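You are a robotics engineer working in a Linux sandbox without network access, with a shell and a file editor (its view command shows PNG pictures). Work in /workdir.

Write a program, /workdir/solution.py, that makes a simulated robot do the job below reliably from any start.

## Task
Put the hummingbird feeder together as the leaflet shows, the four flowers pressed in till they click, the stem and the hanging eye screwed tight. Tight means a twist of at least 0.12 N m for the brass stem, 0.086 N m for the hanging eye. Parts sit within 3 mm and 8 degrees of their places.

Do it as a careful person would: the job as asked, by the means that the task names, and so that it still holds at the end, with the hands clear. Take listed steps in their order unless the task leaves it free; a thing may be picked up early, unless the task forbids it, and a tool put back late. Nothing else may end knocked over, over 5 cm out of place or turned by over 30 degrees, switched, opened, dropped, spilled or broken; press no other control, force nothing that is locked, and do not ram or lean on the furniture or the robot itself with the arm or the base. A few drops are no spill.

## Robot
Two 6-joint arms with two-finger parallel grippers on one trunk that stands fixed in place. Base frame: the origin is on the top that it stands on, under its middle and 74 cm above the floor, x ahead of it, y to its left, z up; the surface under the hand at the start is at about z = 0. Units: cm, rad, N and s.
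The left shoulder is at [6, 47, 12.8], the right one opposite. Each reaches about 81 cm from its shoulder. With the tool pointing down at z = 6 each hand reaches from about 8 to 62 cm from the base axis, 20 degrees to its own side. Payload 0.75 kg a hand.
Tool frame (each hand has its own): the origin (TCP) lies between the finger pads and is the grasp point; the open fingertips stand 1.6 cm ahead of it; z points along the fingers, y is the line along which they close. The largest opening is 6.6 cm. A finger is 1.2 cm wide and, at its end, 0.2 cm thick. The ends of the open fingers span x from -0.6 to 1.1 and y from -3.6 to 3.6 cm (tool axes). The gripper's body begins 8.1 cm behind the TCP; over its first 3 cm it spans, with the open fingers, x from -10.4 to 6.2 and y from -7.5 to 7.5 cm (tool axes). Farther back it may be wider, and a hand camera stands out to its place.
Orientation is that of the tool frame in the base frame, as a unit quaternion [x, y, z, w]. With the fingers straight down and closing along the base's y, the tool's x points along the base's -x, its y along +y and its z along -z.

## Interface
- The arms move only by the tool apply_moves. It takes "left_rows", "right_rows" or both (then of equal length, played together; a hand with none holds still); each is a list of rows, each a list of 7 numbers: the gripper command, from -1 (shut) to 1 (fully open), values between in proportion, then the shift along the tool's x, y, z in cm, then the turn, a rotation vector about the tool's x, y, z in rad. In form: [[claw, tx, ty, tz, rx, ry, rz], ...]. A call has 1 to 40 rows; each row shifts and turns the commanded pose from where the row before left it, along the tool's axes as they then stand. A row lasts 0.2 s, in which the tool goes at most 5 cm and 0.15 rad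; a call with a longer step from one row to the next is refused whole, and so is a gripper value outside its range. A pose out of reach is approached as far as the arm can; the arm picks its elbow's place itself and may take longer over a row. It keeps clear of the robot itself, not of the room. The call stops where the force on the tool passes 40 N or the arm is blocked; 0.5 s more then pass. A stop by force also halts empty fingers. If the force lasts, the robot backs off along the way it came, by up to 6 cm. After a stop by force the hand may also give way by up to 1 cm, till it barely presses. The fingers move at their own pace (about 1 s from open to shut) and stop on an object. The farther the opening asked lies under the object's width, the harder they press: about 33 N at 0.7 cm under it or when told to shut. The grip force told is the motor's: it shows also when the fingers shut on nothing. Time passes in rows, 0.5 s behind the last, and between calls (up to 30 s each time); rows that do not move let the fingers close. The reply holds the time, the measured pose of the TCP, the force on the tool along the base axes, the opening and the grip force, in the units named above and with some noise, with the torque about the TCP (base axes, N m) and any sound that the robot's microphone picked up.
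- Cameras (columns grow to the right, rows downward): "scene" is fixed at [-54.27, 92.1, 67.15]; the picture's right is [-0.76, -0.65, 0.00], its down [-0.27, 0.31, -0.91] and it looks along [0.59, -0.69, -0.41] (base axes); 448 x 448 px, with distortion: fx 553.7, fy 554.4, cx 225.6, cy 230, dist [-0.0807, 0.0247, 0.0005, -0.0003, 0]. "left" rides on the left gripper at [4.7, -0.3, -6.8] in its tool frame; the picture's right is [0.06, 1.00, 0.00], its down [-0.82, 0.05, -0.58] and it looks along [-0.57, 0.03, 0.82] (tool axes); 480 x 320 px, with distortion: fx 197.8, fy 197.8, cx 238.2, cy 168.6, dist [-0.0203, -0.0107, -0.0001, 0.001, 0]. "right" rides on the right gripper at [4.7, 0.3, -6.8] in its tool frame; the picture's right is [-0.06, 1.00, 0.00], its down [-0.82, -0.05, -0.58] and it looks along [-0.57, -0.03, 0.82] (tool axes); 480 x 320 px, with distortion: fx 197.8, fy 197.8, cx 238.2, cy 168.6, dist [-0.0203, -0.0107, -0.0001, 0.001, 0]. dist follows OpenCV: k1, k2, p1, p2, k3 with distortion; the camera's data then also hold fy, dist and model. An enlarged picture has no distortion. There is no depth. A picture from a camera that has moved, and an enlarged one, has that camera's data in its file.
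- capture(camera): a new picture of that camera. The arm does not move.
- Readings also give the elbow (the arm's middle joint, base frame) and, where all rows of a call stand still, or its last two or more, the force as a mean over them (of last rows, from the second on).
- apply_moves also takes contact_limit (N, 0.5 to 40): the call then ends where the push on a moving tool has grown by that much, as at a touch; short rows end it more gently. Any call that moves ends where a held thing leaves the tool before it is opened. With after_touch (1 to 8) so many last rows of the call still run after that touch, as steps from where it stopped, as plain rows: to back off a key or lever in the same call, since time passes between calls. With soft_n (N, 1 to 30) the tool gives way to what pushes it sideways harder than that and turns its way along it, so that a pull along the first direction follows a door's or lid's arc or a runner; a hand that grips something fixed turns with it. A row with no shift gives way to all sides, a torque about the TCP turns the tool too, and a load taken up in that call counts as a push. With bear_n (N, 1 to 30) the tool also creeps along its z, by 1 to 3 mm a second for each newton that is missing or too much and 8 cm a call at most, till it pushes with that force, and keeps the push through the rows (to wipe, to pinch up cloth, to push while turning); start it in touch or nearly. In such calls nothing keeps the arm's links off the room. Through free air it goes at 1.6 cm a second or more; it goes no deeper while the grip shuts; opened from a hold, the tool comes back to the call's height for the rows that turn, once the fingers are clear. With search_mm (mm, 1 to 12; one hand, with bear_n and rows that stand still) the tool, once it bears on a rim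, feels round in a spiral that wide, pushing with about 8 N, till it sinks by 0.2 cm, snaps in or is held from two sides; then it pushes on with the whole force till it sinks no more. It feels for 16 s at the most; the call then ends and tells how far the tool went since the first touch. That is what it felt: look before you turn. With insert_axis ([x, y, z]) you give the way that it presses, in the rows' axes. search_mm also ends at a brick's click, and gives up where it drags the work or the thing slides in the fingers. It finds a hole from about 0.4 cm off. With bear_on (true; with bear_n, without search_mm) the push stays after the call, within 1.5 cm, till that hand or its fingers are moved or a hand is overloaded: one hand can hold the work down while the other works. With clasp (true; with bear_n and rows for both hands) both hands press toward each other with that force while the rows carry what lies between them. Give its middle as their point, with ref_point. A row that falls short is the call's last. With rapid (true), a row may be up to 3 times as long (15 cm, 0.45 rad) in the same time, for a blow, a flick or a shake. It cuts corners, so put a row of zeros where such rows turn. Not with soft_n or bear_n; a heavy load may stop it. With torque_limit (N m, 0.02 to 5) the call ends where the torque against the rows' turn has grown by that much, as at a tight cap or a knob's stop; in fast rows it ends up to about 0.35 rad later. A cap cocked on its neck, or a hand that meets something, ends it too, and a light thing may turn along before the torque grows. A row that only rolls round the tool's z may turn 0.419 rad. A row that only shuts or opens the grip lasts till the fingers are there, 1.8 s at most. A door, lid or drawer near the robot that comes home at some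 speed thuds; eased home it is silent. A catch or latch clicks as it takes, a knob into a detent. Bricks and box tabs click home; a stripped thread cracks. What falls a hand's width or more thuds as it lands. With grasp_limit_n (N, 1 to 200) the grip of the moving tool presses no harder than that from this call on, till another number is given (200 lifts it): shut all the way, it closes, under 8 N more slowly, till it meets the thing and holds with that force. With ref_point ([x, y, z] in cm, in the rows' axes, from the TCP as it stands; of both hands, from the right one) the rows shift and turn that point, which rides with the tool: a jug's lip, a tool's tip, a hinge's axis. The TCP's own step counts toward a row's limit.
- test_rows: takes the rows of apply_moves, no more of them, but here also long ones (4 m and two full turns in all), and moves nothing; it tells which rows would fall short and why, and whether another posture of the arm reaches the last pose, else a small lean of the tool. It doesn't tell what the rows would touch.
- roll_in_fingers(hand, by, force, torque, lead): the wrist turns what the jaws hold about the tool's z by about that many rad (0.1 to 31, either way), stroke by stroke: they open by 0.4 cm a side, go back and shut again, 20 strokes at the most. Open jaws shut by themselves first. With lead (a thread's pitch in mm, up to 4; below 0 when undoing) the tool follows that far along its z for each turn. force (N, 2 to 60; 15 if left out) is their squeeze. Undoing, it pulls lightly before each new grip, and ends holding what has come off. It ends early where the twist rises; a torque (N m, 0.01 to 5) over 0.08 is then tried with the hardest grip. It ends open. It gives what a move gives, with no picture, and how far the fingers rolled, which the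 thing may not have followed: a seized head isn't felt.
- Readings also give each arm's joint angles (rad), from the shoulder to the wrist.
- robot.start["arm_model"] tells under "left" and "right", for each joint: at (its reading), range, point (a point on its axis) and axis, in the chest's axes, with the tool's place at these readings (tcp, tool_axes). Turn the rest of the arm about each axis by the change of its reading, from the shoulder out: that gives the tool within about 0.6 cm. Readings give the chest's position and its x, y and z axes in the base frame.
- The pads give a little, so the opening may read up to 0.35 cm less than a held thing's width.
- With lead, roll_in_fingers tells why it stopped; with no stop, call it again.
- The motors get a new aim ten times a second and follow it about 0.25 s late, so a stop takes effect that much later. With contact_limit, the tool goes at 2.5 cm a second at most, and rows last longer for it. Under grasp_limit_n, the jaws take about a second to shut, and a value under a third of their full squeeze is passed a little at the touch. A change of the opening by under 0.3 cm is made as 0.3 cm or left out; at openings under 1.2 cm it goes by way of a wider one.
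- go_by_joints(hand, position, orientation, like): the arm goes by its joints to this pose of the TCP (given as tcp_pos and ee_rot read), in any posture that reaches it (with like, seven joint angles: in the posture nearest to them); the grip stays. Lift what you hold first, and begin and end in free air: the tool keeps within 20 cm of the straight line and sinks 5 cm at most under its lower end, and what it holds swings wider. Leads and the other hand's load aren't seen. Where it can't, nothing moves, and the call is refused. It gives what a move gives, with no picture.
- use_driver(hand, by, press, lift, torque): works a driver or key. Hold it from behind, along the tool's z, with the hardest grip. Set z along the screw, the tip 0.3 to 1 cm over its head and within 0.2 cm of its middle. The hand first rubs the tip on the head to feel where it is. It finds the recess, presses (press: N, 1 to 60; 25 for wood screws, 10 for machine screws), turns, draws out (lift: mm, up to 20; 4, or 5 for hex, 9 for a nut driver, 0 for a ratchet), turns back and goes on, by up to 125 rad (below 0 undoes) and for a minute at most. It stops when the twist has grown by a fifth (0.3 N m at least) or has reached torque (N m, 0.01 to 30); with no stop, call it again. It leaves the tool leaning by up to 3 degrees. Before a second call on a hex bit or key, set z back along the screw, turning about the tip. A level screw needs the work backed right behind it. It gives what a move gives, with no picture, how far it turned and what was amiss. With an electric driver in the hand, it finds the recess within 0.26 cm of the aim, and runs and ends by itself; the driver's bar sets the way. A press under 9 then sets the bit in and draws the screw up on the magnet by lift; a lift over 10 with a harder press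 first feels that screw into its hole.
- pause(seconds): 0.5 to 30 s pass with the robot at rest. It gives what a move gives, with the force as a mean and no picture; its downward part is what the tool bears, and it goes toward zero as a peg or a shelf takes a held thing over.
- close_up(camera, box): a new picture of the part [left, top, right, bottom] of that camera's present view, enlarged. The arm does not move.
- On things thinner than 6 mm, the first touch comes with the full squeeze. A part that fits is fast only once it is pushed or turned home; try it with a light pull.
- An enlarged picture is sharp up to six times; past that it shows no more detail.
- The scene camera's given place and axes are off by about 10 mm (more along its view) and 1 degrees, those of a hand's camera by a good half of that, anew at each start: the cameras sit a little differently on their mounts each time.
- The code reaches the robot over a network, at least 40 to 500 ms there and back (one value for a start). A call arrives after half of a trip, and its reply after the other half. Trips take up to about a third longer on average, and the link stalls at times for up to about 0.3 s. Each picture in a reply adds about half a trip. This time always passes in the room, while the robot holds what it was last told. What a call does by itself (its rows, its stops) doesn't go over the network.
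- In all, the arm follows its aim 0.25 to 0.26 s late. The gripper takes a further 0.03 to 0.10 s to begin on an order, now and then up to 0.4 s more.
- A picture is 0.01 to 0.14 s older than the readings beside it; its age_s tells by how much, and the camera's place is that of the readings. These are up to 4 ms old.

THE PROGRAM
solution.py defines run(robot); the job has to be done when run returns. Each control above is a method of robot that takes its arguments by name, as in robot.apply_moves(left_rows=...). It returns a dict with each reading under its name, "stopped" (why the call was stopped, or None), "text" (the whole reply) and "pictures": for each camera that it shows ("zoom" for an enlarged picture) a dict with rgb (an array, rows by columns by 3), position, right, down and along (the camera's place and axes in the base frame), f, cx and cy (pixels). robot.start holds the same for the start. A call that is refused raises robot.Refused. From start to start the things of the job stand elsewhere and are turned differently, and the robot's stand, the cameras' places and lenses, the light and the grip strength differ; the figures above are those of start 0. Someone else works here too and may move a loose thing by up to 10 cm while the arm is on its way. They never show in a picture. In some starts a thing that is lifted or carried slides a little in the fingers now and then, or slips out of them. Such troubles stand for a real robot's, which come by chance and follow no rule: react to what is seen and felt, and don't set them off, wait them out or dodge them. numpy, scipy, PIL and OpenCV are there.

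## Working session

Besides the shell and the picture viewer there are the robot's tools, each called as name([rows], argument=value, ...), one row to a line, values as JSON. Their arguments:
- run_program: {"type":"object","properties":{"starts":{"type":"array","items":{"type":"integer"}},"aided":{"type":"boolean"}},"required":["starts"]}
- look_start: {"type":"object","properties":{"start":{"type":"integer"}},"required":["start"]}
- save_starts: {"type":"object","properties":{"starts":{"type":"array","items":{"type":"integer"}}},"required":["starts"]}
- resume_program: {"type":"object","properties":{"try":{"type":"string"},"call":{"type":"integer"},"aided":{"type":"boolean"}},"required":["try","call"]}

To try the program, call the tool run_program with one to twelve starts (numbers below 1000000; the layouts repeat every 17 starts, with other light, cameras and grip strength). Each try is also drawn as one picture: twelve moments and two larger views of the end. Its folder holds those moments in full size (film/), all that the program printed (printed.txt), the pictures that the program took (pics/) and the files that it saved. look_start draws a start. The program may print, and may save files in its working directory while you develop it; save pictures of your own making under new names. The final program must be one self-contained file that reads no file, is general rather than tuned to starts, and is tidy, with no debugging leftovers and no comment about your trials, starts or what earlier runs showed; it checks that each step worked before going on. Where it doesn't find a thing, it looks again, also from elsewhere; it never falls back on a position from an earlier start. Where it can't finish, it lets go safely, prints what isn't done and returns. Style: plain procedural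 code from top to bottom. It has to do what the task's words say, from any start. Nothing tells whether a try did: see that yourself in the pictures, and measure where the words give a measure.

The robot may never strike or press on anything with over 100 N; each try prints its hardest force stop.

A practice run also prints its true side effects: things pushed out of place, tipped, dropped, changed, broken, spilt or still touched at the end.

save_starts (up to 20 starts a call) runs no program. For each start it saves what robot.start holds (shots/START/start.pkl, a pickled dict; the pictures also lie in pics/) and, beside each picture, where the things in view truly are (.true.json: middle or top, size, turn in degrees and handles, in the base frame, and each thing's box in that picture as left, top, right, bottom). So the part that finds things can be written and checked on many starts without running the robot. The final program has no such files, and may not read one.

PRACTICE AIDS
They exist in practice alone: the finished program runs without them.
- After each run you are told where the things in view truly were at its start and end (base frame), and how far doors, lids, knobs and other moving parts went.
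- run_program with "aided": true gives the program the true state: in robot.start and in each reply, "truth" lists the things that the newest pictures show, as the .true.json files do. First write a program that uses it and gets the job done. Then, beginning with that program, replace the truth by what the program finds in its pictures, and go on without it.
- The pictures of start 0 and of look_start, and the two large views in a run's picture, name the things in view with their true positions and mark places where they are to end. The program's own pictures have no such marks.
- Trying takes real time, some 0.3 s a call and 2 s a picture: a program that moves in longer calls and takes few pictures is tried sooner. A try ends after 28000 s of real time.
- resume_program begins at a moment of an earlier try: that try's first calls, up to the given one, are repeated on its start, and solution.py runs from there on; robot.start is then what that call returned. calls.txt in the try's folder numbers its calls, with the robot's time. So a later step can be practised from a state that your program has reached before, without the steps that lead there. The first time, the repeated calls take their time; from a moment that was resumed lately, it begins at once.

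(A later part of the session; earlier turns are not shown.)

```bash
cd /workdir && ls && wc -l src/*.py && cat build.sh && cat src/a_head.py src/b_arm.py
```

```text
__pycache__
build.sh
c1.py
common.py
core.py
design.py
errs.py
fit1.pkl
fit1.py
geterr.py
ident.py
lag.py
lib0.py
m1.png
m2.png
m2.py
meas.py
mont.py
pics
runs
shots
solution.py
src
start0
tab.py
tips.py
x1.py
x10.py
x11.py
x12.py
x13.py
x14.py
x15.py
x16.py
x17.py
x2.py
x3.py
x4.py
x5.py
x6.py
x7.py
x8.py
x9.py
xb.sh
xlib.py
   54 src/a_head.py
  217 src/b_arm.py
  123 src/c_pictures.py
  118 src/d_calibration.py
   31 src/dev.py
   34 src/z_run.py
  577 total
#!/bin/bash
# ./build.sh [extra.py]  -> dev build; ./build.sh final -> final build
cd /workdir
if [ "$1" = final ]; then cat src/[a-z]_*.py > solution.py; else cat src/[a-z]_*.py $1 src/dev.py > solution.py; fi
cat src/[a-z]_*.py > core.py
python3 -m py_compile solution.py
"""Put the hummingbird feeder together: dish, cover, four flowers, stem, moat, eye.

Lengths are in cm. A pose is a pair (position, rotation matrix) in the base frame; a part's
frame has its origin in the middle of its foot and z along its axis.
"""
import cv2
import numpy as np
from scipy.ndimage import map_coordinates
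from scipy.optimize import least_squares
from scipy.spatial.transform import Rotation

HANDS = ("left", "right")
SIDE = {"left": 1.0, "right": -1.0}
UP = np.array([0.0, 0.0, 1.0])
state = {}


class Trouble(Exception):
    """A step did not work."""


def unit(v):
    return v / np.linalg.norm(v, axis=-1, keepdims=True)


def turn(vector):
    """Rotation matrix (or matrices) of a rotation vector."""
    return Rotation.from_rotvec(vector).as_matrix()


def about(axis, angle):
    return turn(np.multiply.outer(angle, np.eye(3)[axis]))


def turn_between(rot_a, rot_b):
    """Rotation vector, in the base frame, that takes rot_a to rot_b."""
    return Rotation.from_matrix(rot_b @ rot_a.T).as_rotvec()


def compose(a, b):
    return a[0] + a[1] @ b[0], a[1] @ b[1]


def inverse(a):
    return -a[1].T @ a[0], a[1].T


def shifted(pose, by):
    return pose[0] + by, pose[1]


def pointing_down(yaw, lean=(0.0, 0.0)):
    """Tool rotation with the camera facing `yaw` and the fingers leaning toward `lean` (rad)."""
    return turn([lean[1], -lean[0], 0.0]) @ about(2, yaw) @ np.diag([-1.0, 1.0, -1.0])


# ---------------------------------------------------------------- arms

UPPER_ARM, UPPER_ARM_BEND, FOREARM, WRIST_TO_TCP = 30.594, 0.1974, 30.0, 19.97
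JOINT_LOW = np.array([-3.0, -1.75, 0.15, -2.0, 0.3, -2.95])
JOINT_HIGH = np.array([3.0, 1.18, 3.0, 2.0, 2.16, 2.95])
FULL_OPENING = 6.6
SHOULDER_SAG = 0.0008  # rad for each cm of reach
SHOULDER_GIVE = 0.001  # rad for each N
JOG = np.array([0.008, 0, -0.014, -0.02, 0.022, 0.02])  # frees the joints and hardly moves the TCP


def forward(hand, q):
    """TCP position, tool rotation and elbow position at joint angles q (one set or many)."""
    waist = about(2, q[..., 0])
    elbow = state["shoulder"][hand] + UPPER_ARM * (waist @ about(1, q[..., 1] + UPPER_ARM_BEND))[..., 2]
    forearm = waist @ about(1, q[..., 1] + q[..., 2])
    rot = forearm @ about(2, q[..., 3]) @ about(1, q[..., 4]) @ about(2, q[..., 5])
    return elbow + FOREARM * forearm[..., 2] + WRIST_TO_TCP * rot[..., 2], rot, elbow


def joints_for(hand, pos, rot):
    """Joint readings that truly put the tool at this pose (or these poses); nan if out of reach."""
    wrist = pos - WRIST_TO_TCP * rot[..., 2] - state["shoulder"][hand]
    span = np.linalg.norm(wrist, axis=-1)
    waist = np.arctan2(wrist[..., 1], wrist[..., 0])
    slope = np.arccos(wrist[..., 2] / span)
    reach = np.clip(span, 1.0, UPPER_ARM + FOREARM - 1e-6)
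    upper = slope - np.arccos((reach ** 2 + UPPER_ARM ** 2 - FOREARM ** 2) / (2 * reach * UPPER_ARM))
    lower = slope + np.arccos((reach ** 2 + FOREARM ** 2 - UPPER_ARM ** 2) / (2 * reach * FOREARM))
    m = np.swapaxes(about(2, waist) @ about(1, lower), -1, -2) @ rot
    q = np.stack([waist, upper - UPPER_ARM_BEND, lower - upper + UPPER_ARM_BEND,
                  np.arctan2(m[..., 1, 2], m[..., 0, 2]), np.arccos(np.clip(m[..., 2, 2], -1, 1)),
                  np.arctan2(m[..., 2, 1], -m[..., 2, 0])], axis=-1)
    return np.where((span > reach)[..., None], np.nan, q - state["errors"][hand][:6])


def joints(hand):
    """Joint readings, signed so that both arms count alike."""
    flip = -SIDE[hand]
    return np.delete(state["reading"][hand + "_joint angles"], 2) * [flip, 1, 1, flip, 1, flip]


def aimed_joints(hand):
    return joints_for(hand, *state["aim"][hand]) + state["errors"][hand][:6]


def read_pose(hand):
    return np.array(state["reading"][hand + "_tcp_pos"], float), forward(hand, joints(hand))[1]


def tool_pose(hand):
    """Where the tool truly is: the reading, corrected by the calibrated joint offsets."""
    q = joints(hand)
    pos, rot, _ = forward(hand, q + state["errors"][hand][:6])
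    return pos + read_pose(hand)[0] - forward(hand, q)[0], rot


def opening(hand):
    return state["reading"][hand + "_grip_width"]


def reach_of(hand, pos):
    return np.linalg.norm((pos - state["shoulder"][hand])[..., :2], axis=-1)


def push(hand):
    """Downward push in N as the shoulder feels it; the other joints' friction drops out."""
    reading, pos = state["reading"], read_pose(hand)[0]
    torque = np.cross(pos - state["shoulder"][hand], reading[hand + "_wrist_force"])
    torque += 100 * np.array(reading[hand + "_moment"])
    return -torque @ about(2, joints(hand)[0])[:, 1] / reach_of(hand, pos)


def play(hand, aims, rest=1, **options):
    """Command the tool through a list of poses; returns why it was stopped, if it was."""
    rows, (pos, rot) = [], state["aim"][hand]
    claw = 2 * state["claw"][hand] / FULL_OPENING - 1
    for next_pos, next_rot in aims:
        rows.append([claw, *(rot.T @ (next_pos - pos)), *(rot.T @ turn_between(rot, next_rot))])
        pos, rot = next_pos, next_rot
    rows += [[claw, 0, 0, 0, 0, 0, 0]] * rest
    state["aim"][hand] = pos, rot
    for first in range(0, len(rows), 40):
        batch = np.array(rows[first:first + 40], float).tolist()
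        reply = state["reading"] = state["robot"].apply_moves(**{hand + "_rows": batch}, **options)
        state["heard"] += [line for line in reply["text"].splitlines() if line.startswith("heard")]
        if reply["stopped"]:
            state["aim"] = {each: read_pose(each) for each in HANDS}
            return reply["stopped"]
    return None


def between(start, end, step, swing=0.12):
    """Evenly spaced poses on the straight way from one pose to another."""
    shift, spin = end[0] - start[0], turn_between(start[1], end[1])
    count = int(np.ceil(max(np.linalg.norm(shift) / step, np.linalg.norm(spin) / swing, 1e-6)))
    return [(start[0] + shift * i / count, turn(spin * i / count) @ start[1]) for i in range(1, count + 1)]


def drive(hand, route, rest=1, **options):
    """Command the arm through a list of joint angles."""
    if np.isnan(route).any():
        raise Trouble("a pose is out of the %s arm's reach" % hand)
    aims = [state["aim"][hand]]
    for pose in zip(*forward(hand, np.array(route))[:2]):
        aims += between(aims[-1], pose, 4.0, 0.145)
    stopped = play(hand, aims[1:], rest, **options)
    if stopped:
        raise Trouble("the %s arm was stopped: %s" % (hand, stopped))


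def with_lag(hand, route, lag):
    """Commands for a route: the joints trail them, and the shoulder much more so when it lifts."""
    lag = np.tile(lag, (len(route), 1))
    lifting = np.diff(route[:, 1], prepend=joints(hand)[1]) < 0
    sag = -SHOULDER_SAG * reach_of(hand, forward(hand, route)[0])
    lag[:, 1] = np.where(lifting, np.minimum(lag[:, 1], sag), np.maximum(lag[:, 1], -0.006))
    return route + lag


def straight(hand, start, goal, step=1.5):
    """Joint angles along the straight way between two true poses."""
    return joints_for(hand, *map(np.array, zip(*between(start, goal, step))))


def go(hand, goal, step=1.5):
    drive(hand, with_lag(hand, straight(hand, tool_pose(hand), goal, step), aimed_joints(hand) - joints(hand)))


def raised(hand, pose, by):
    """The pose that the shoulder alone lifts this one to."""
    q = joints_for(hand, *pose) + state["errors"][hand][:6]
    q[1] -= by / reach_of(hand, pose[0])
    return forward(hand, q)[:2]


def landing(hand, point, height):
    """The pose that the shoulder alone takes the tool to, for a point of it to be at this height."""
    pos, rot = tool_pose(hand)
    shoulder, waist = state["shoulder"][hand], about(2, joints(hand)[0] + state["errors"][hand][0])
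    outward, _, up = (pos + rot @ point - shoulder) @ waist
    swing = turn(waist[:, 1] * (np.arctan2(up, outward) - np.arcsin((height - shoulder[2]) / np.hypot(up, outward))))
    return shoulder + swing @ (pos - shoulder), swing @ rot


def settle(hand, goal, point, within=0.07):
    """Set all joints but the shoulder so that a point of the tool will land on its goal. The joints stick,
    so each try jogs them loose and lets them arrive from the same side."""
    target = goal[0] + goal[1] @ point
    for attempt in range(14):
        pos, rot = landing(hand, point, target[2])
        off = joints_for(hand, *goal) - joints_for(hand, pos, rot)
        off[1] = 0
        if np.linalg.norm(pos + rot @ point - target) < within * (1 + attempt / 10) and abs(off).max() < 0.02:
            return
        if attempt:
            state["trail"][hand] += off / min(attempt, 2)
        aim = joints(hand) + off + state["trail"][hand]
        aim[1] = aimed_joints(hand)[1]
        drive(hand, [aim + JOG, aim + JOG, aim])


def sink(hand, point, height, limit, step=0.15):
    """Lower a point of the tool by the shoulder alone, which keeps it from straying.
    False if the hand bears with limit N before it is at that height."""
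    for _ in range(50):
        pos, rot = tool_pose(hand)
        gap = (pos + rot @ point)[2] - height
        if gap < 0.07 or push(hand) >= limit:
            break
        aim = aimed_joints(hand)
        aim[1] = max(aim[1], joints(hand)[1] - 0.008) + min(step, max(0.7 * gap, 0.1)) / reach_of(hand, pos)
        drive(hand, [aim])
    return gap < 0.07


def set_claw(hand, width, **options):
    state["claw"][hand] = float(np.clip(width, 0, FULL_OPENING))
    play(hand, [], **options)


def roll(hand, angle, point, step=0.4, **options):
    """Roll the wrist about a point of the tool; returns why it was stopped, if it was."""
    pos, rot = state["aim"][hand]
    rots = rot @ about(2, np.linspace(0, angle, int(abs(angle) / step) + 2)[1:])
    stopped = play(hand, [(pos, r) for r in rots], ref_point=list(map(float, point)), **options)
    if not stopped:
        state["aim"][hand] = pos + (rot - rots[-1]) @ point, rots[-1]
    return stopped


def bear(hand, force):
    """Set the shoulder to push down with about this many N; its friction holds it between -5 and 4."""
    aim = aimed_joints(hand)
    aim[1] += np.clip(force - push(hand), -25, 15) * SHOULDER_GIVE
    drive(hand, [aim], rest=0)


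def sweep(hand, q_from, q_to):
    """Joint angles along an arc round the shoulder, with height and reach changing evenly."""
    ends = forward(hand, np.array([q_from, q_to]) + state["errors"][hand][:6])[0] - state["shoulder"][hand]
    angle, reach = np.arctan2(ends[:, 1], ends[:, 0]), np.hypot(ends[:, 0], ends[:, 1])
    length = np.linalg.norm([np.ptp(angle) * reach.max(), np.ptp(reach), np.ptp(ends[:, 2])])
    change = q_to - q_from
    swing = abs(change[[0, 3, 5]]).sum() + abs(change[[1, 2, 4]].sum())
    count = int(max(length / 2.0, swing / 0.09)) + 2
    share = (1 - np.cos(np.linspace(0, np.pi, count + 1))) / 2
    rot = forward(hand, q_from + np.outer(share, change) + state["errors"][hand][:6])[1]
    angle, reach, height = (np.interp(share, [0, 1], v) for v in (angle, reach, ends[:, 2]))
    pos = np.column_stack([reach * np.cos(angle), reach * np.sin(angle), height]) + state["shoulder"][hand]
    return joints_for(hand, pos, rot)[1:]


def follow(hand, route):
    drive(hand, with_lag(hand, route, np.zeros(6)), rest=2)
```

```bash
cd /workdir && cat src/c_pictures.py src/d_calibration.py src/z_run.py src/dev.py
```

```text
# ---------------------------------------------------------------- pictures

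def make_view(hand, picture):
    """A picture without distortion, with its colour maps and the arm's posture."""
    rgb = picture["rgb"]
    lens = np.array([[picture["f"], 0, picture["cx"]], [0, picture.get("fy", picture["f"]), picture["cy"]], [0, 0, 1]])
    if "dist" in picture:
        maps = cv2.initUndistortRectifyMap(lens, np.array(picture["dist"], float), None, lens, rgb.shape[1::-1], cv2.CV_32F)
        rgb = cv2.remap(rgb, *maps, cv2.INTER_CUBIC, borderMode=cv2.BORDER_REPLICATE)
    axes = np.column_stack([picture["right"], picture["down"], picture["along"]])
    return {"hand": hand, "q": joints(hand), "lens": lens, "opening": opening(hand),
            "log": np.log(cv2.GaussianBlur(rgb.astype(np.float32), (0, 0), 0.6) + 8),
            "read": (np.array(picture["position"], float), Rotation.from_matrix(axes).as_matrix())}


def capture(hand):
    return make_view(hand, state["robot"].capture(camera=hand)["pictures"][hand])


def true_cameras(hand, q, pos, rot, errors):
    """Camera poses as read (one or many), corrected by joint offsets and the mount's error."""
    read_pos, read_rot, _ = forward(hand, q)
    true_pos, true_rot, _ = forward(hand, q + errors[:6])
    back = np.swapaxes(read_rot, -1, -2)
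    offset = back @ (pos - read_pos)[..., None] + errors[6:9, None]
    return true_pos + (true_rot @ offset)[..., 0], true_rot @ turn(errors[9:]) @ back @ rot


def camera(view):
    return true_cameras(view["hand"], view["q"], *view["read"], state["errors"][view["hand"]])


def project(view, points, pose=None):
    """Pixels of base-frame points; far outside the picture for points behind the camera."""
    pos, rot = pose or camera(view)
    image = (points - pos) @ rot @ view["lens"].T
    return np.where(image[..., 2:] > 1, image[..., :2] / np.maximum(image[..., 2:], 1), -9999.0)


def at_height(view, pixels, z):
    """Where the rays through these pixels meet a level plane."""
    pos, rot = camera(view)
    rays = np.concatenate([pixels, np.ones_like(pixels[..., :1])], axis=-1) @ np.linalg.inv(view["lens"]).T @ rot.T
    return pos + rays * (z - pos[2]) / np.minimum(rays[..., 2:], -0.05)


def sample(image, pixels, outside=np.nan):
    return map_coordinates(image, np.moveaxis(pixels, -1, 0)[::-1], order=1, cval=outside, output=np.float32)


def tints(view):
    """Log ratios red/green and green/blue, and log brightness."""
    red, green, blue = np.moveaxis(view["log"], -1, 0)
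    return red - green, green - blue, view["log"].max(axis=-1)


def learn_wood(hand, views):
    """Note how this camera renders the table top; all colours are judged against it."""
    warm, gold, light = np.concatenate([np.reshape(tints(v), (3, -1))[:, ::7] for v in views], axis=1)
    wood = (warm > 0.08) & (warm < 0.45) & (gold > 0.2) & (gold < 0.8) & (light > 4.4)
    state["wood"][hand] = np.median([warm[wood], gold[wood], light[wood]], axis=1)


def colours(view):
    """Maps that are above zero where the picture shows each kind of surface."""
    if "colours" not in view:
        warm, gold, light = (t - w for t, w in zip(tints(view), state["wood"][view["hand"]]))
        view["colours"] = {
            "yellow": np.minimum(gold - 0.3, warm + 0.4),
            "green": np.minimum(-0.42 - warm, gold + 0.45),
            "red": np.minimum(warm - 0.7 * gold - 0.24, light + 1.5),
            "pale": np.minimum(-0.15 - gold, light + 0.9),
            "wood": np.min([0.25 - gold, gold + 0.15, 0.22 - warm, warm + 0.3, light + 1.0], axis=0)}
    return view["colours"]


def finger_mask(view):
    """True where the fingers, at their present opening, cover the picture."""
    if "fingers" not in view:
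        pos, rot, _ = forward(view["hand"], view["q"] + state["errors"][view["hand"]][:6])
        mask = np.zeros(view["log"].shape[:2], np.uint8)
        for finger in finger_points(view["opening"]):
            points = pos + finger[finger[:, 2] > -6.5] @ rot.T
            cam_pos, cam_rot = camera(view)
            pixels = project(view, points[(points - cam_pos) @ cam_rot[:, 2] > 1.2])
            cv2.fillConvexPoly(mask, cv2.convexHull(pixels.round().astype(np.int32)), 1)
        grow = 2 * int(view["lens"][0, 0] / 100) + 1
        view["fingers"] = cv2.dilate(mask, np.ones((grow, grow))) > 0
    return view["fingers"]


def finger_points(width):
    """Points on the outline of each finger, in the tool frame."""
    points = []
    for z in (1.55, 0.6, -0.5, -1.7, -3.0, -4.2, -6.0, -7.5):
        half, thick = min(0.5 + 0.42 * (1.55 - z), 2.85), min(0.22 + 0.38 * (1.55 - z), 2.3)
        points += [(0.3 + x, width / 2 + y, z) for x in (-half, 0, half) for y in (0, thick)]
    return np.array(points), np.array(points) * [1, -1, 1]


def blobs(view, score, z):
    """Whole patches where score is above zero: middle pixel, area at height z, fill, share of wood round them."""
    fine = cv2.resize(score, None, fx=3, fy=3, interpolation=cv2.INTER_LINEAR) > 0
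    hidden, wood = finger_mask(view).astype(np.float32), colours(view)["wood"]
    pos, rot = camera(view)
    found = []
    for outline in cv2.findContours(fine.astype(np.uint8), cv2.RETR_EXTERNAL, cv2.CHAIN_APPROX_SIMPLE)[0]:
        hull = cv2.convexHull(outline)
        moments = cv2.moments(hull)
        if moments["m00"] < 90:
            continue
        middle = (np.array([moments["m10"], moments["m01"]]) / moments["m00"] + 0.5) / 3 - 0.5
        rim = (hull[:, 0] + 0.5) / 3 - 0.5
        ray = at_height(view, middle, z) - pos
        if sample(hidden, rim + 2 * unit(rim - middle), 1).max() > 0 or ray[2] > -0.45 * np.linalg.norm(ray):
            continue
        depth = ray @ rot[:, 2]
        found.append({"pixel": middle, "fill": cv2.contourArea(outline) / moments["m00"],
                      "area": moments["m00"] / 9 * (depth / view["lens"][0, 0]) ** 2 * depth / np.linalg.norm(ray),
                      "on wood": np.mean(sample(wood, rim + 4 * unit(rim - middle), 0) > 0)})
    return found


# ---------------------------------------------------------------- calibration

# Spread of the six joint offsets, the camera's shift and the camera's turn on its mount.
ERROR_SPREAD = np.array([0.03, 0.012, 0.012, 0.06, 0.025, 0.06] + [0.7] * 3 + [0.011] * 3)
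FINGERTIP = np.array([0.79, 3.3, 1.5])
# Landmark kinds: height, how well it is known, and the pixel noise of a sighting.
LANDMARKS = {"flower": (1.6, 0.7, 0.6), "moat": (1.1, 0.15, 0.5), "port": (1.1, 0.03, 0.4),
             "socket": (1.6, 0.03, 0.4)}
# Survey poses of the left hand: x, y, z, yaw, lean toward x, lean toward y; mirrored for the right.
SURVEY = [(32, 7, 29, -0.2, -0.3, -0.3), (32, 4, 28, 2.6, 0.3, -0.3), (35, 21, 28, 2.7, 0.3, 0.0),
          (18, 16, 29, 2.5, 0.3, -0.2), (17, 11, 29, 3.0, 0.3, 0.3), (25, 7, 28, 3.0, 0.3, 0.2),
          (27, 7, 27, 0.5, 0.3, 0.1), (11, 7, 26, 0.6, -0.3, -0.3), (15, 16, 30, 0.8, -0.2, -0.3),
          (25, 27, 28, 1.0, -0.3, -0.2), (32, 31, 24, 0.3, -0.2, -0.2)]


def find_fingertips(views):
    """Pixels of the open fingers' outer corners: the fingers are what stays dark in every picture."""
    light = np.sort([np.exp(v["log"][..., 0]) for v in views], axis=0)[-2]
    finger, table = np.percentile(light[110:220], [10, 75])
    dark = cv2.resize(light, None, fx=4, fy=4, interpolation=cv2.INTER_LINEAR) < (finger + table) / 2
    pixels = (np.argwhere(dark)[:, ::-1] + 0.5) / 4 - 0.5
    pixels = pixels[(pixels[:, 1] > 90) & (pixels[:, 1] < 210)]
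    tips = []
    for side in (-1, 1):
        own = pixels[side * (pixels[:, 0] - light.shape[1] / 2) > 0]
        ahead = own @ [-0.7 * side, -1]
        tips.append(own[ahead > ahead.max() - 0.3].mean(axis=0))
    return np.array(tips)


def find_landmarks(view):
    """(kind, pixel) of the small round things in a picture that mark fixed points."""
    maps, light = colours(view), view["log"][..., 0]
    shade = cv2.medianBlur((light * 40).astype(np.uint8), 21) / np.float32(40) - light
    plate = cv2.morphologyEx((maps["red"] > 0).astype(np.uint8), cv2.MORPH_OPEN, np.ones((3, 3)))
    for outline in cv2.findContours(plate, cv2.RETR_EXTERNAL, cv2.CHAIN_APPROX_SIMPLE)[0]:
        cv2.drawContours(plate, [outline], 0, 1, -1)
    found = [("flower", b) for b in blobs(view, maps["yellow"] - 0.08, 1.6)
             if 4.0 < b["area"] < 9.0 and b["fill"] > 0.85 and b["on wood"] > 0.6]
    found += [("moat", b) for b in blobs(view, maps["green"], 1.1)
              if 18 < b["area"] < 29 and b["fill"] > 0.9 and b["on wood"] > 0.6]
    found += [("port", b) for b in blobs(view, np.where(plate, np.maximum(-maps["red"], shade - 0.35), -1), 1.1)
              if 0.35 < b["area"] < 1.1 and b["fill"] > 0.9 and b["on wood"] < 0.1]
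    found += [("socket", b) for b in blobs(view, shade - 0.3, 1.6)
              if 0.4 < b["area"] < 1.6 and b["fill"] > 0.92 and b["on wood"] > 0.8]
    return [(kind, b["pixel"]) for kind, b in found]


def group_sightings(views, gate):
    """Group the landmarks of all pictures by where they fall on the table."""
    groups = []
    for kind, (z, _, _) in LANDMARKS.items():
        seen = [(i, pixel) for i, view in enumerate(views) for k, pixel in view["landmarks"] if k == kind]
        spots = np.reshape([at_height(views[i], pixel, z) for i, pixel in seen], (-1, 3))
        left = np.ones(len(seen), bool)
        while left.any():
            near = (np.linalg.norm(spots[:, None] - spots, axis=2) < gate) & left & left[:, None]
            members = np.flatnonzero(near[near.sum(axis=1).argmax()])
            left[members] = False
            if len({seen[m][0] for m in members}) > 2:
                groups.append({"kind": kind, "point": np.median(spots[members], axis=0),
                               "seen": [seen[m] for m in members]})
    return groups


def adjust(views, groups):
    """Fit both arms' errors and the landmarks' places to the sightings and the fingertips."""
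    q, lens = (np.array([v[key] for v in views]) for key in ("q", "lens"))
    pos, rot = (np.array([v["read"][k] for v in views]) for k in (0, 1))
    own = {hand: np.array([v["hand"] == hand for v in views]) for hand in HANDS}
    which = np.array([i for g in groups for i, _ in g["seen"]], int)
    what = np.array([n for n, g in enumerate(groups) for _ in g["seen"]], int)
    pixels = np.reshape([pixel for g in groups for _, pixel in g["seen"]], (-1, 2))
    height, slack, noise = np.reshape([LANDMARKS[g["kind"]] for g in groups], (-1, 3)).T

    def misfit(x):
        cam_pos, cam_rot, points, parts = pos.copy(), rot.copy(), x[24:].reshape(-1, 3), []
        for hand, errors in zip(HANDS, x[:24].reshape(2, 12) * ERROR_SPREAD):
            mine = own[hand]
            cam_pos[mine], cam_rot[mine] = true_cameras(hand, q[mine], pos[mine], rot[mine], errors)
            tcp, tool, _ = forward(hand, q[mine] + errors[:6])
            tips = tcp[:, None] + FINGERTIP * [[1, -1, 1], [1, 1, 1]] @ np.swapaxes(tool, 1, 2)
            image = (tips - cam_pos[mine, None]) @ cam_rot[mine] @ np.swapaxes(lens[mine], 1, 2)
            parts.append((np.mean(image[..., :2] / image[..., 2:], axis=0) - state["tips"][hand]).ravel() / 0.4)
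        image = ((points[what] - cam_pos[which])[:, None] @ cam_rot[which] @ np.swapaxes(lens[which], 1, 2))[:, 0]
        off = (image[:, :2] / image[:, 2:] - pixels) / noise[what, None]
        off /= (1 + (off ** 2).sum(axis=1, keepdims=True) / 4) ** 0.3
        return np.concatenate([off.ravel(), *parts, x[:24], (points[:, 2] - height) / slack])

    start = np.concatenate([state["errors"][hand] / ERROR_SPREAD for hand in HANDS] + [g["point"] for g in groups])
    x = least_squares(misfit, start, method="lm", max_nfev=40 * len(start)).x
    state["errors"] = dict(zip(HANDS, x[:24].reshape(2, 12) * ERROR_SPREAD))
    for group, point in zip(groups, x[24:].reshape(-1, 3)):
        group["point"] = point
    for view in views:
        view.pop("fingers", None)


def survey_pose(hand, x, y, z, yaw, lean_x, lean_y):
    side = SIDE[hand]
    return np.array([x, side * y, z], float), pointing_down(side * yaw, (lean_x, side * lean_y))


def calibrate(views):
    """Find both arms' joint offsets and camera mounts from the survey's pictures."""
    for hand in HANDS:
        own = [v for v in views if v["hand"] == hand]
        learn_wood(hand, own)
        state["tips"][hand] = find_fingertips(own)
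    adjust(views, [])
    for view in views:
        view["landmarks"] = find_landmarks(view)
    for gate in (2.6, 2.0, 1.5):
        groups = group_sightings(views, gate)
        adjust(views, groups)
    return groups


def begin(robot):
    start = robot.start
    state.clear()
    state.update(robot=robot, reading=start, wood={}, tips={}, heard=[], errors={hand: np.zeros(12) for hand in HANDS},
                 claw=dict.fromkeys(HANDS, FULL_OPENING))
    state["shoulder"] = {hand: np.add(start["arm_model"][hand]["point"][1], start["chest position"]) for hand in HANDS}
    state["aim"] = {hand: read_pose(hand) for hand in HANDS}


def fly(hand, goal):
    follow(hand, sweep(hand, joints(hand), joints_for(hand, *goal)))


def park_pose(hand):
    return survey_pose(hand, 33, 38, 25, 0, 0, 0)


def survey():
    views = []
    for hand in HANDS:
        fly(hand, park_pose(hand))
    for hand in HANDS:
        for pose in SURVEY:
            fly(hand, survey_pose(hand, *pose))
            views.append(capture(hand))
        fly(hand, park_pose(hand))
    return views


def run(robot):
    begin(robot)
    views = survey()


# ================================================================ DEV ONLY
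import pickle, time, traceback
np.set_printoptions(precision=2, suppress=True, linewidth=170)
LOG = []
class Spy:
    def __init__(s, robot): s.r = robot; s.start = robot.start; s.Refused = robot.Refused; s.n = 0; s.truth = robot.start.get('truth')
    def __getattr__(s, name):
        def call(**kw):
            r = getattr(s.r, name)(**kw); s.n += 1
            if r.get('truth'): s.truth = r['truth']
            e = {k: v for k, v in r.items() if k != 'pictures'}
            e['pictures'] = {c: dict(p, rgb=cv2.imencode('.jpg', p['rgb'][..., ::-1], [1, 97, cv2.IMWRITE_JPEG_SAMPLING_FACTOR, cv2.IMWRITE_JPEG_SAMPLING_FACTOR_444])[1]) for c, p in r.get('pictures', {}).items()}
            LOG.append((name, kw, e))
            if r.get('stopped'): print('   [%d] stopped:' % s.n, r['stopped'])
            return r
        return call
def dev_truth(name):
    return [t for t in (state['robot'].truth or []) if name in t['name']]
main_run = run
def run(robot):
    t0 = time.time()
    try:
        main_run(Spy(robot))
    except Exception:
        traceback.print_exc(file=__import__('sys').stdout)
    finally:
        st = {k: v for k, v in robot.start.items() if k != 'pictures'}
        pickle.dump(dict(start=st, log=LOG), open('log.pkl', 'wb'))
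        print('real', round(time.time() - t0), 'cpu', round(time.process_time()))
```

run_program(starts=[9,10,11,12,13,14,15,16], aided=true)

```text
start 9: the program ran to its end; ended at 147 s after 52 calls; force stops 0; side effects: none; picture: runs/031_start9/film.png
truly, at the start (base frame, cm): nectar dish middle [31.7, 15.4, 3.0], turned -10.0 degrees; feeder cover middle [36.7, 40.1, 1.4], turned 27.0 degrees; ant moat middle [46.0, -3.7, 1.0], turned 138.0 degrees; feeder flower middle [44.1, 5.1, 1.1], turned -169.0 degrees; feeder flower middle [24.7, -25.8, 1.1], turned -126.0 degrees; feeder flower middle [21.5, 0.6, 1.1], turned -36.0 degrees; feeder flower middle [7.0, -25.6, 1.1], turned -179.0 degrees; brass stem middle [36.6, -5.5, 7.3], turned 94.0 degrees; hanging eye middle [18.7, -19.2, 0.7], turned 73.0 degrees; small drying block middle [34.1, -9.7, 1.3], turned -86.0 degrees; feeder leaflet middle [62.1, 5.4, 13.3], turned -91.0 degrees
truly, at the end (base frame, cm): nectar dish middle [31.7, 15.4, 3.0], turned -10.0 degrees; feeder cover middle [36.7, 40.1, 1.4], turned 27.0 degrees; ant moat middle [46.0, -3.7, 1.0], turned 138.0 degrees; feeder flower middle [44.1, 5.1, 1.1], turned -169.0 degrees; feeder flower middle [24.7, -25.8, 1.1], turned -126.0 degrees; feeder flower middle [21.5, 0.6, 1.1], turned -36.0 degrees; feeder flower middle [7.0, -25.6, 1.1], turned -179.0 degrees; brass stem middle [36.6, -5.5, 7.3], turned 94.0 degrees; hanging eye middle [18.7, -19.2, 0.7], turned 73.0 degrees; small drying block middle [34.1, -9.7, 1.3], turned -86.0 degrees
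real 125 cpu 1

start 10: the program ran to its end; ended at 148 s after 52 calls; force stops 0; side effects: none; picture: runs/031_start10/film.png
truly, at the start (base frame, cm): nectar dish middle [28.5, 10.6, 3.0], turned 154.0 degrees; feeder cover middle [31.3, 41.4, 1.4], turned -100.0 degrees; ant moat middle [43.1, 6.4, 1.0], turned 172.0 degrees; feeder flower middle [26.2, -4.5, 1.1], turned -30.0 degrees; feeder flower middle [13.8, -19.8, 1.1], turned -19.0 degrees; feeder flower middle [44.3, -10.6, 1.1], turned -151.0 degrees; feeder flower middle [35.3, -3.6, 1.1], turned -101.0 degrees; brass stem middle [31.1, -15.7, 7.3], turned 95.0 degrees; hanging eye middle [15.2, -0.8, 0.7], turned 180.0 degrees; small drying block middle [28.7, -20.0, 1.3], turned -85.0 degrees; feeder leaflet middle [60.4, 3.8, 13.3], turned -96.0 degrees
truly, at the end (base frame, cm): nectar dish middle [28.5, 10.6, 3.0], turned 154.0 degrees; feeder cover middle [31.3, 41.4, 1.4], turned -100.0 degrees; ant moat middle [43.1, 6.4, 1.0], turned 172.0 degrees; feeder flower middle [26.2, -4.5, 1.1], turned -30.0 degrees; feeder flower middle [13.8, -19.8, 1.1], turned -19.0 degrees; feeder flower middle [44.3, -10.6, 1.1], turned -151.0 degrees; feeder flower middle [35.3, -3.6, 1.1], turned -101.0 degrees; brass stem middle [31.1, -15.7, 7.3], turned 95.0 degrees; hanging eye middle [15.2, -0.8, 0.7], turned 180.0 degrees; small drying block middle [28.7, -20.0, 1.3], turned -85.0 degrees
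real 128 cpu 1

start 11: the program ran to its end; ended at 130 s after 52 calls; force stops 0; side effects: none; picture: runs/031_start11/film.png
truly, at the start (base frame, cm): nectar dish middle [14.1, 6.0, 3.0], turned -6.0 degrees; feeder cover middle [31.2, 39.2, 1.4], turned -97.0 degrees; ant moat middle [27.7, 17.2, 1.0], turned -164.0 degrees; feeder flower middle [30.9, -1.1, 1.1], turned 76.0 degrees; feeder flower middle [32.6, -21.2, 1.1], turned 167.0 degrees; feeder flower middle [41.4, -7.5, 1.1], turned -51.0 degrees; feeder flower middle [11.2, -19.3, 1.1], turned 74.0 degrees; brass stem middle [26.2, -13.1, 7.3], turned 94.0 degrees; hanging eye middle [20.0, -25.1, 2.3], turned -175.0 degrees; feeder leaflet middle [56.2, 3.5, 13.3], turned -91.0 degrees; small drying block middle [23.7, -17.3, 1.3], turned -86.0 degrees
truly, at the end (base frame, cm): nectar dish middle [14.1, 6.0, 3.0], turned -6.0 degrees; feeder cover middle [31.2, 39.2, 1.4], turned -97.0 degrees; ant moat middle [27.7, 17.2, 1.0], turned -164.0 degrees; feeder flower middle [30.9, -1.1, 1.1], turned 76.0 degrees; feeder flower middle [32.6, -21.2, 1.1], turned 167.0 degrees; feeder flower middle [41.4, -7.5, 1.1], turned -51.0 degrees; feeder flower middle [11.2, -19.3, 1.1], turned 74.0 degrees; brass stem middle [26.2, -13.1, 7.3], turned 94.0 degrees; hanging eye middle [20.0, -25.1, 2.3], turned -175.0 degrees; small drying block middle [23.7, -17.3, 1.3], turned -86.0 degrees
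real 114 cpu 1

start 12: the program ran to its end; ended at 134 s after 52 calls; force stops 0; side effects: none; picture: runs/031_start12/film.png
truly, at the start (base frame, cm): nectar dish middle [39.2, 6.8, 3.0], turned -109.0 degrees; feeder cover middle [27.3, 30.4, 1.4], turned -157.0 degrees; ant moat middle [42.1, -25.8, 1.0], turned 107.0 degrees; feeder flower middle [38.6, -11.4, 1.1], turned 92.0 degrees; feeder flower middle [23.3, 14.5, 1.1], turned 86.0 degrees; feeder flower middle [26.6, 1.7, 1.1], turned -38.0 degrees; feeder flower middle [18.6, 3.7, 1.1], turned 42.0 degrees; brass stem middle [27.4, -13.2, 7.3], turned 96.0 degrees; hanging eye middle [13.6, -14.9, 0.7], turned -54.0 degrees; small drying block middle [25.0, -17.4, 1.3], turned -84.0 degrees; feeder leaflet middle [60.9, 6.1, 13.3], turned -90.0 degrees
truly, at the end (base frame, cm): nectar dish middle [39.2, 6.8, 3.0], turned -109.0 degrees; feeder cover middle [27.3, 30.4, 1.4], turned -157.0 degrees; ant moat middle [42.1, -25.8, 1.0], turned 107.0 degrees; feeder flower middle [38.6, -11.4, 1.1], turned 92.0 degrees; feeder flower middle [23.3, 14.5, 1.1], turned 86.0 degrees; feeder flower middle [26.6, 1.7, 1.1], turned -38.0 degrees; feeder flower middle [18.6, 3.7, 1.1], turned 42.0 degrees; brass stem middle [27.4, -13.2, 7.3], turned 96.0 degrees; hanging eye middle [13.6, -14.9, 0.7], turned -54.0 degrees; small drying block middle [25.0, -17.4, 1.3], turned -84.0 degrees
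real 113 cpu 1

start 13: the program ran to its end; ended at 130 s after 52 calls; force stops 0; side effects: none; picture: runs/031_start13/film.png
truly, at the start (base frame, cm): nectar dish middle [31.1, -3.4, 3.0], turned -98.0 degrees; feeder cover middle [16.9, 19.9, 1.4], turned -4.0 degrees; ant moat middle [3.1, -23.6, 1.0], turned 74.0 degrees; feeder flower middle [43.4, -20.9, 1.1], turned -13.0 degrees; feeder flower middle [37.9, -17.0, 1.1], turned -67.0 degrees; feeder flower middle [18.4, -15.2, 1.1], turned 68.0 degrees; feeder flower middle [31.7, -15.6, 1.1], turned -121.0 degrees; brass stem middle [29.3, -26.5, 7.3], turned 90.0 degrees; hanging eye middle [34.7, -41.2, 0.7], turned -50.0 degrees; small drying block middle [26.5, -30.5, 1.3], turned -90.0 degrees
truly, at the end (base frame, cm): nectar dish middle [31.1, -3.4, 3.0], turned -98.0 degrees; feeder cover middle [16.9, 19.9, 1.4], turned -4.0 degrees; ant moat middle [3.1, -23.6, 1.0], turned 74.0 degrees; feeder flower middle [43.4, -20.9, 1.1], turned -13.0 degrees; feeder flower middle [37.9, -17.0, 1.1], turned -67.0 degrees; feeder flower middle [18.4, -15.2, 1.1], turned 68.0 degrees; feeder flower middle [31.7, -15.6, 1.1], turned -121.0 degrees; brass stem middle [29.3, -26.5, 7.3], turned 90.0 degrees; hanging eye middle [34.7, -41.2, 0.7], turned -50.0 degrees; small drying block middle [26.5, -30.5, 1.3], turned -90.0 degrees
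real 117 cpu 1

start 14: the program ran to its end; ended at 137 s after 52 calls; force stops 0; side effects: none; picture: runs/031_start14/film.png
truly, at the start (base frame, cm): nectar dish middle [27.0, 7.7, 3.0], turned -91.0 degrees; feeder cover middle [26.9, 34.7, 1.4], turned 40.0 degrees; ant moat middle [40.7, -12.8, 1.0], turned 109.0 degrees; feeder flower middle [5.5, -17.0, 1.1], turned -92.0 degrees; feeder flower middle [2.5, -23.5, 1.1], turned 142.0 degrees; feeder flower middle [22.0, -2.4, 1.3], turned -162.0 degrees; feeder flower middle [34.5, -23.5, 1.1], turned -4.0 degrees; brass stem middle [25.1, -11.3, 7.3], turned 88.0 degrees; hanging eye middle [27.3, -4.2, 1.1], turned 53.0 degrees; feeder leaflet middle [57.8, -2.7, 13.3], turned -88.0 degrees; small drying block middle [22.2, -15.2, 1.3], turned -92.0 degrees
truly, at the end (base frame, cm): nectar dish middle [27.0, 7.7, 3.0], turned -91.0 degrees; feeder cover middle [26.9, 34.7, 1.4], turned 40.0 degrees; ant moat middle [40.7, -12.8, 1.0], turned 109.0 degrees; feeder flower middle [5.5, -17.0, 1.1], turned -92.0 degrees; feeder flower middle [2.5, -23.5, 1.1], turned 142.0 degrees; feeder flower middle [22.0, -2.4, 1.3], turned -162.0 degrees; feeder flower middle [34.5, -23.5, 1.1], turned -4.0 degrees; brass stem middle [25.1, -11.3, 7.3], turned 88.0 degrees; hanging eye middle [27.3, -4.2, 1.1], turned 53.0 degrees; small drying block middle [22.2, -15.2, 1.3], turned -92.0 degrees
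real 119 cpu 1

start 15: the program ran to its end; ended at 129 s after 52 calls; force stops 0; side effects: none; picture: runs/031_start15/film.png
truly, at the start (base frame, cm): nectar dish middle [32.2, 6.5, 3.0], turned -84.0 degrees; feeder cover middle [24.5, 30.3, 1.4], turned 146.0 degrees; ant moat middle [45.0, -20.5, 1.0], turned 124.0 degrees; feeder flower middle [7.1, -18.1, 1.1], turned -81.0 degrees; feeder flower middle [33.0, -5.9, 1.1], turned 166.0 degrees; feeder flower middle [45.1, -1.4, 1.1], turned -83.0 degrees; feeder flower middle [10.5, -5.1, 1.1], turned -167.0 degrees; brass stem middle [29.3, -16.5, 7.3], turned 90.0 degrees; hanging eye middle [18.9, 6.6, 0.7], turned 105.0 degrees; small drying block middle [26.5, -20.5, 1.3], turned -90.0 degrees; feeder leaflet middle [61.2, -4.6, 13.3], turned -87.0 degrees
truly, at the end (base frame, cm): nectar dish middle [32.2, 6.5, 3.0], turned -84.0 degrees; feeder cover middle [24.5, 30.3, 1.4], turned 146.0 degrees; ant moat middle [45.0, -20.5, 1.0], turned 124.0 degrees; feeder flower middle [7.1, -18.1, 1.1], turned -81.0 degrees; feeder flower middle [33.0, -5.9, 1.1], turned 166.0 degrees; feeder flower middle [45.1, -1.4, 1.1], turned -83.0 degrees; feeder flower middle [10.5, -5.1, 1.1], turned -167.0 degrees; brass stem middle [29.3, -16.5, 7.3], turned 90.0 degrees; hanging eye middle [18.9, 6.6, 0.7], turned 105.0 degrees; small drying block middle [26.5, -20.5, 1.3], turned -90.0 degrees
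real 115 cpu 1

start 16: the program ran to its end; ended at 134 s after 52 calls; force stops 0; side effects: none; picture: runs/031_start16/film.png
truly, at the start (base frame, cm): nectar dish middle [15.6, -2.3, 3.0], turned -94.0 degrees; feeder cover middle [4.1, 24.2, 1.4], turned -131.0 degrees; ant moat middle [22.2, -17.4, 1.0], turned 43.0 degrees; feeder flower middle [26.9, 7.9, 1.1], turned 102.0 degrees; feeder flower middle [25.0, -33.5, 1.1], turned 69.0 degrees; feeder flower middle [-6.7, -25.4, 1.1], turned -41.0 degrees; feeder flower middle [25.6, -38.9, 1.1], turned -37.0 degrees; brass stem middle [13.8, -19.4, 7.3], turned 92.0 degrees; hanging eye middle [-0.7, -22.5, 0.7], turned -25.0 degrees; feeder leaflet middle [44.2, -13.3, 13.3], turned -85.0 degrees; small drying block middle [11.1, -23.5, 1.3], turned -88.0 degrees
truly, at the end (base frame, cm): nectar dish middle [15.6, -2.3, 3.0], turned -94.0 degrees; feeder cover middle [4.1, 24.2, 1.4], turned -131.0 degrees; ant moat middle [22.2, -17.4, 1.0], turned 43.0 degrees; feeder flower middle [26.9, 7.9, 1.1], turned 102.0 degrees; feeder flower middle [25.0, -33.5, 1.1], turned 69.0 degrees; feeder flower middle [-6.7, -25.4, 1.1], turned -41.0 degrees; feeder flower middle [25.6, -38.9, 1.1], turned -37.0 degrees; brass stem middle [13.8, -19.4, 7.3], turned 92.0 degrees; hanging eye middle [-0.7, -22.5, 0.7], turned -25.0 degrees; feeder leaflet middle [44.2, -13.3, 13.3], turned -85.0 degrees; small drying block middle [11.1, -23.5, 1.3], turned -88.0 degrees
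real 118 cpu 1
```

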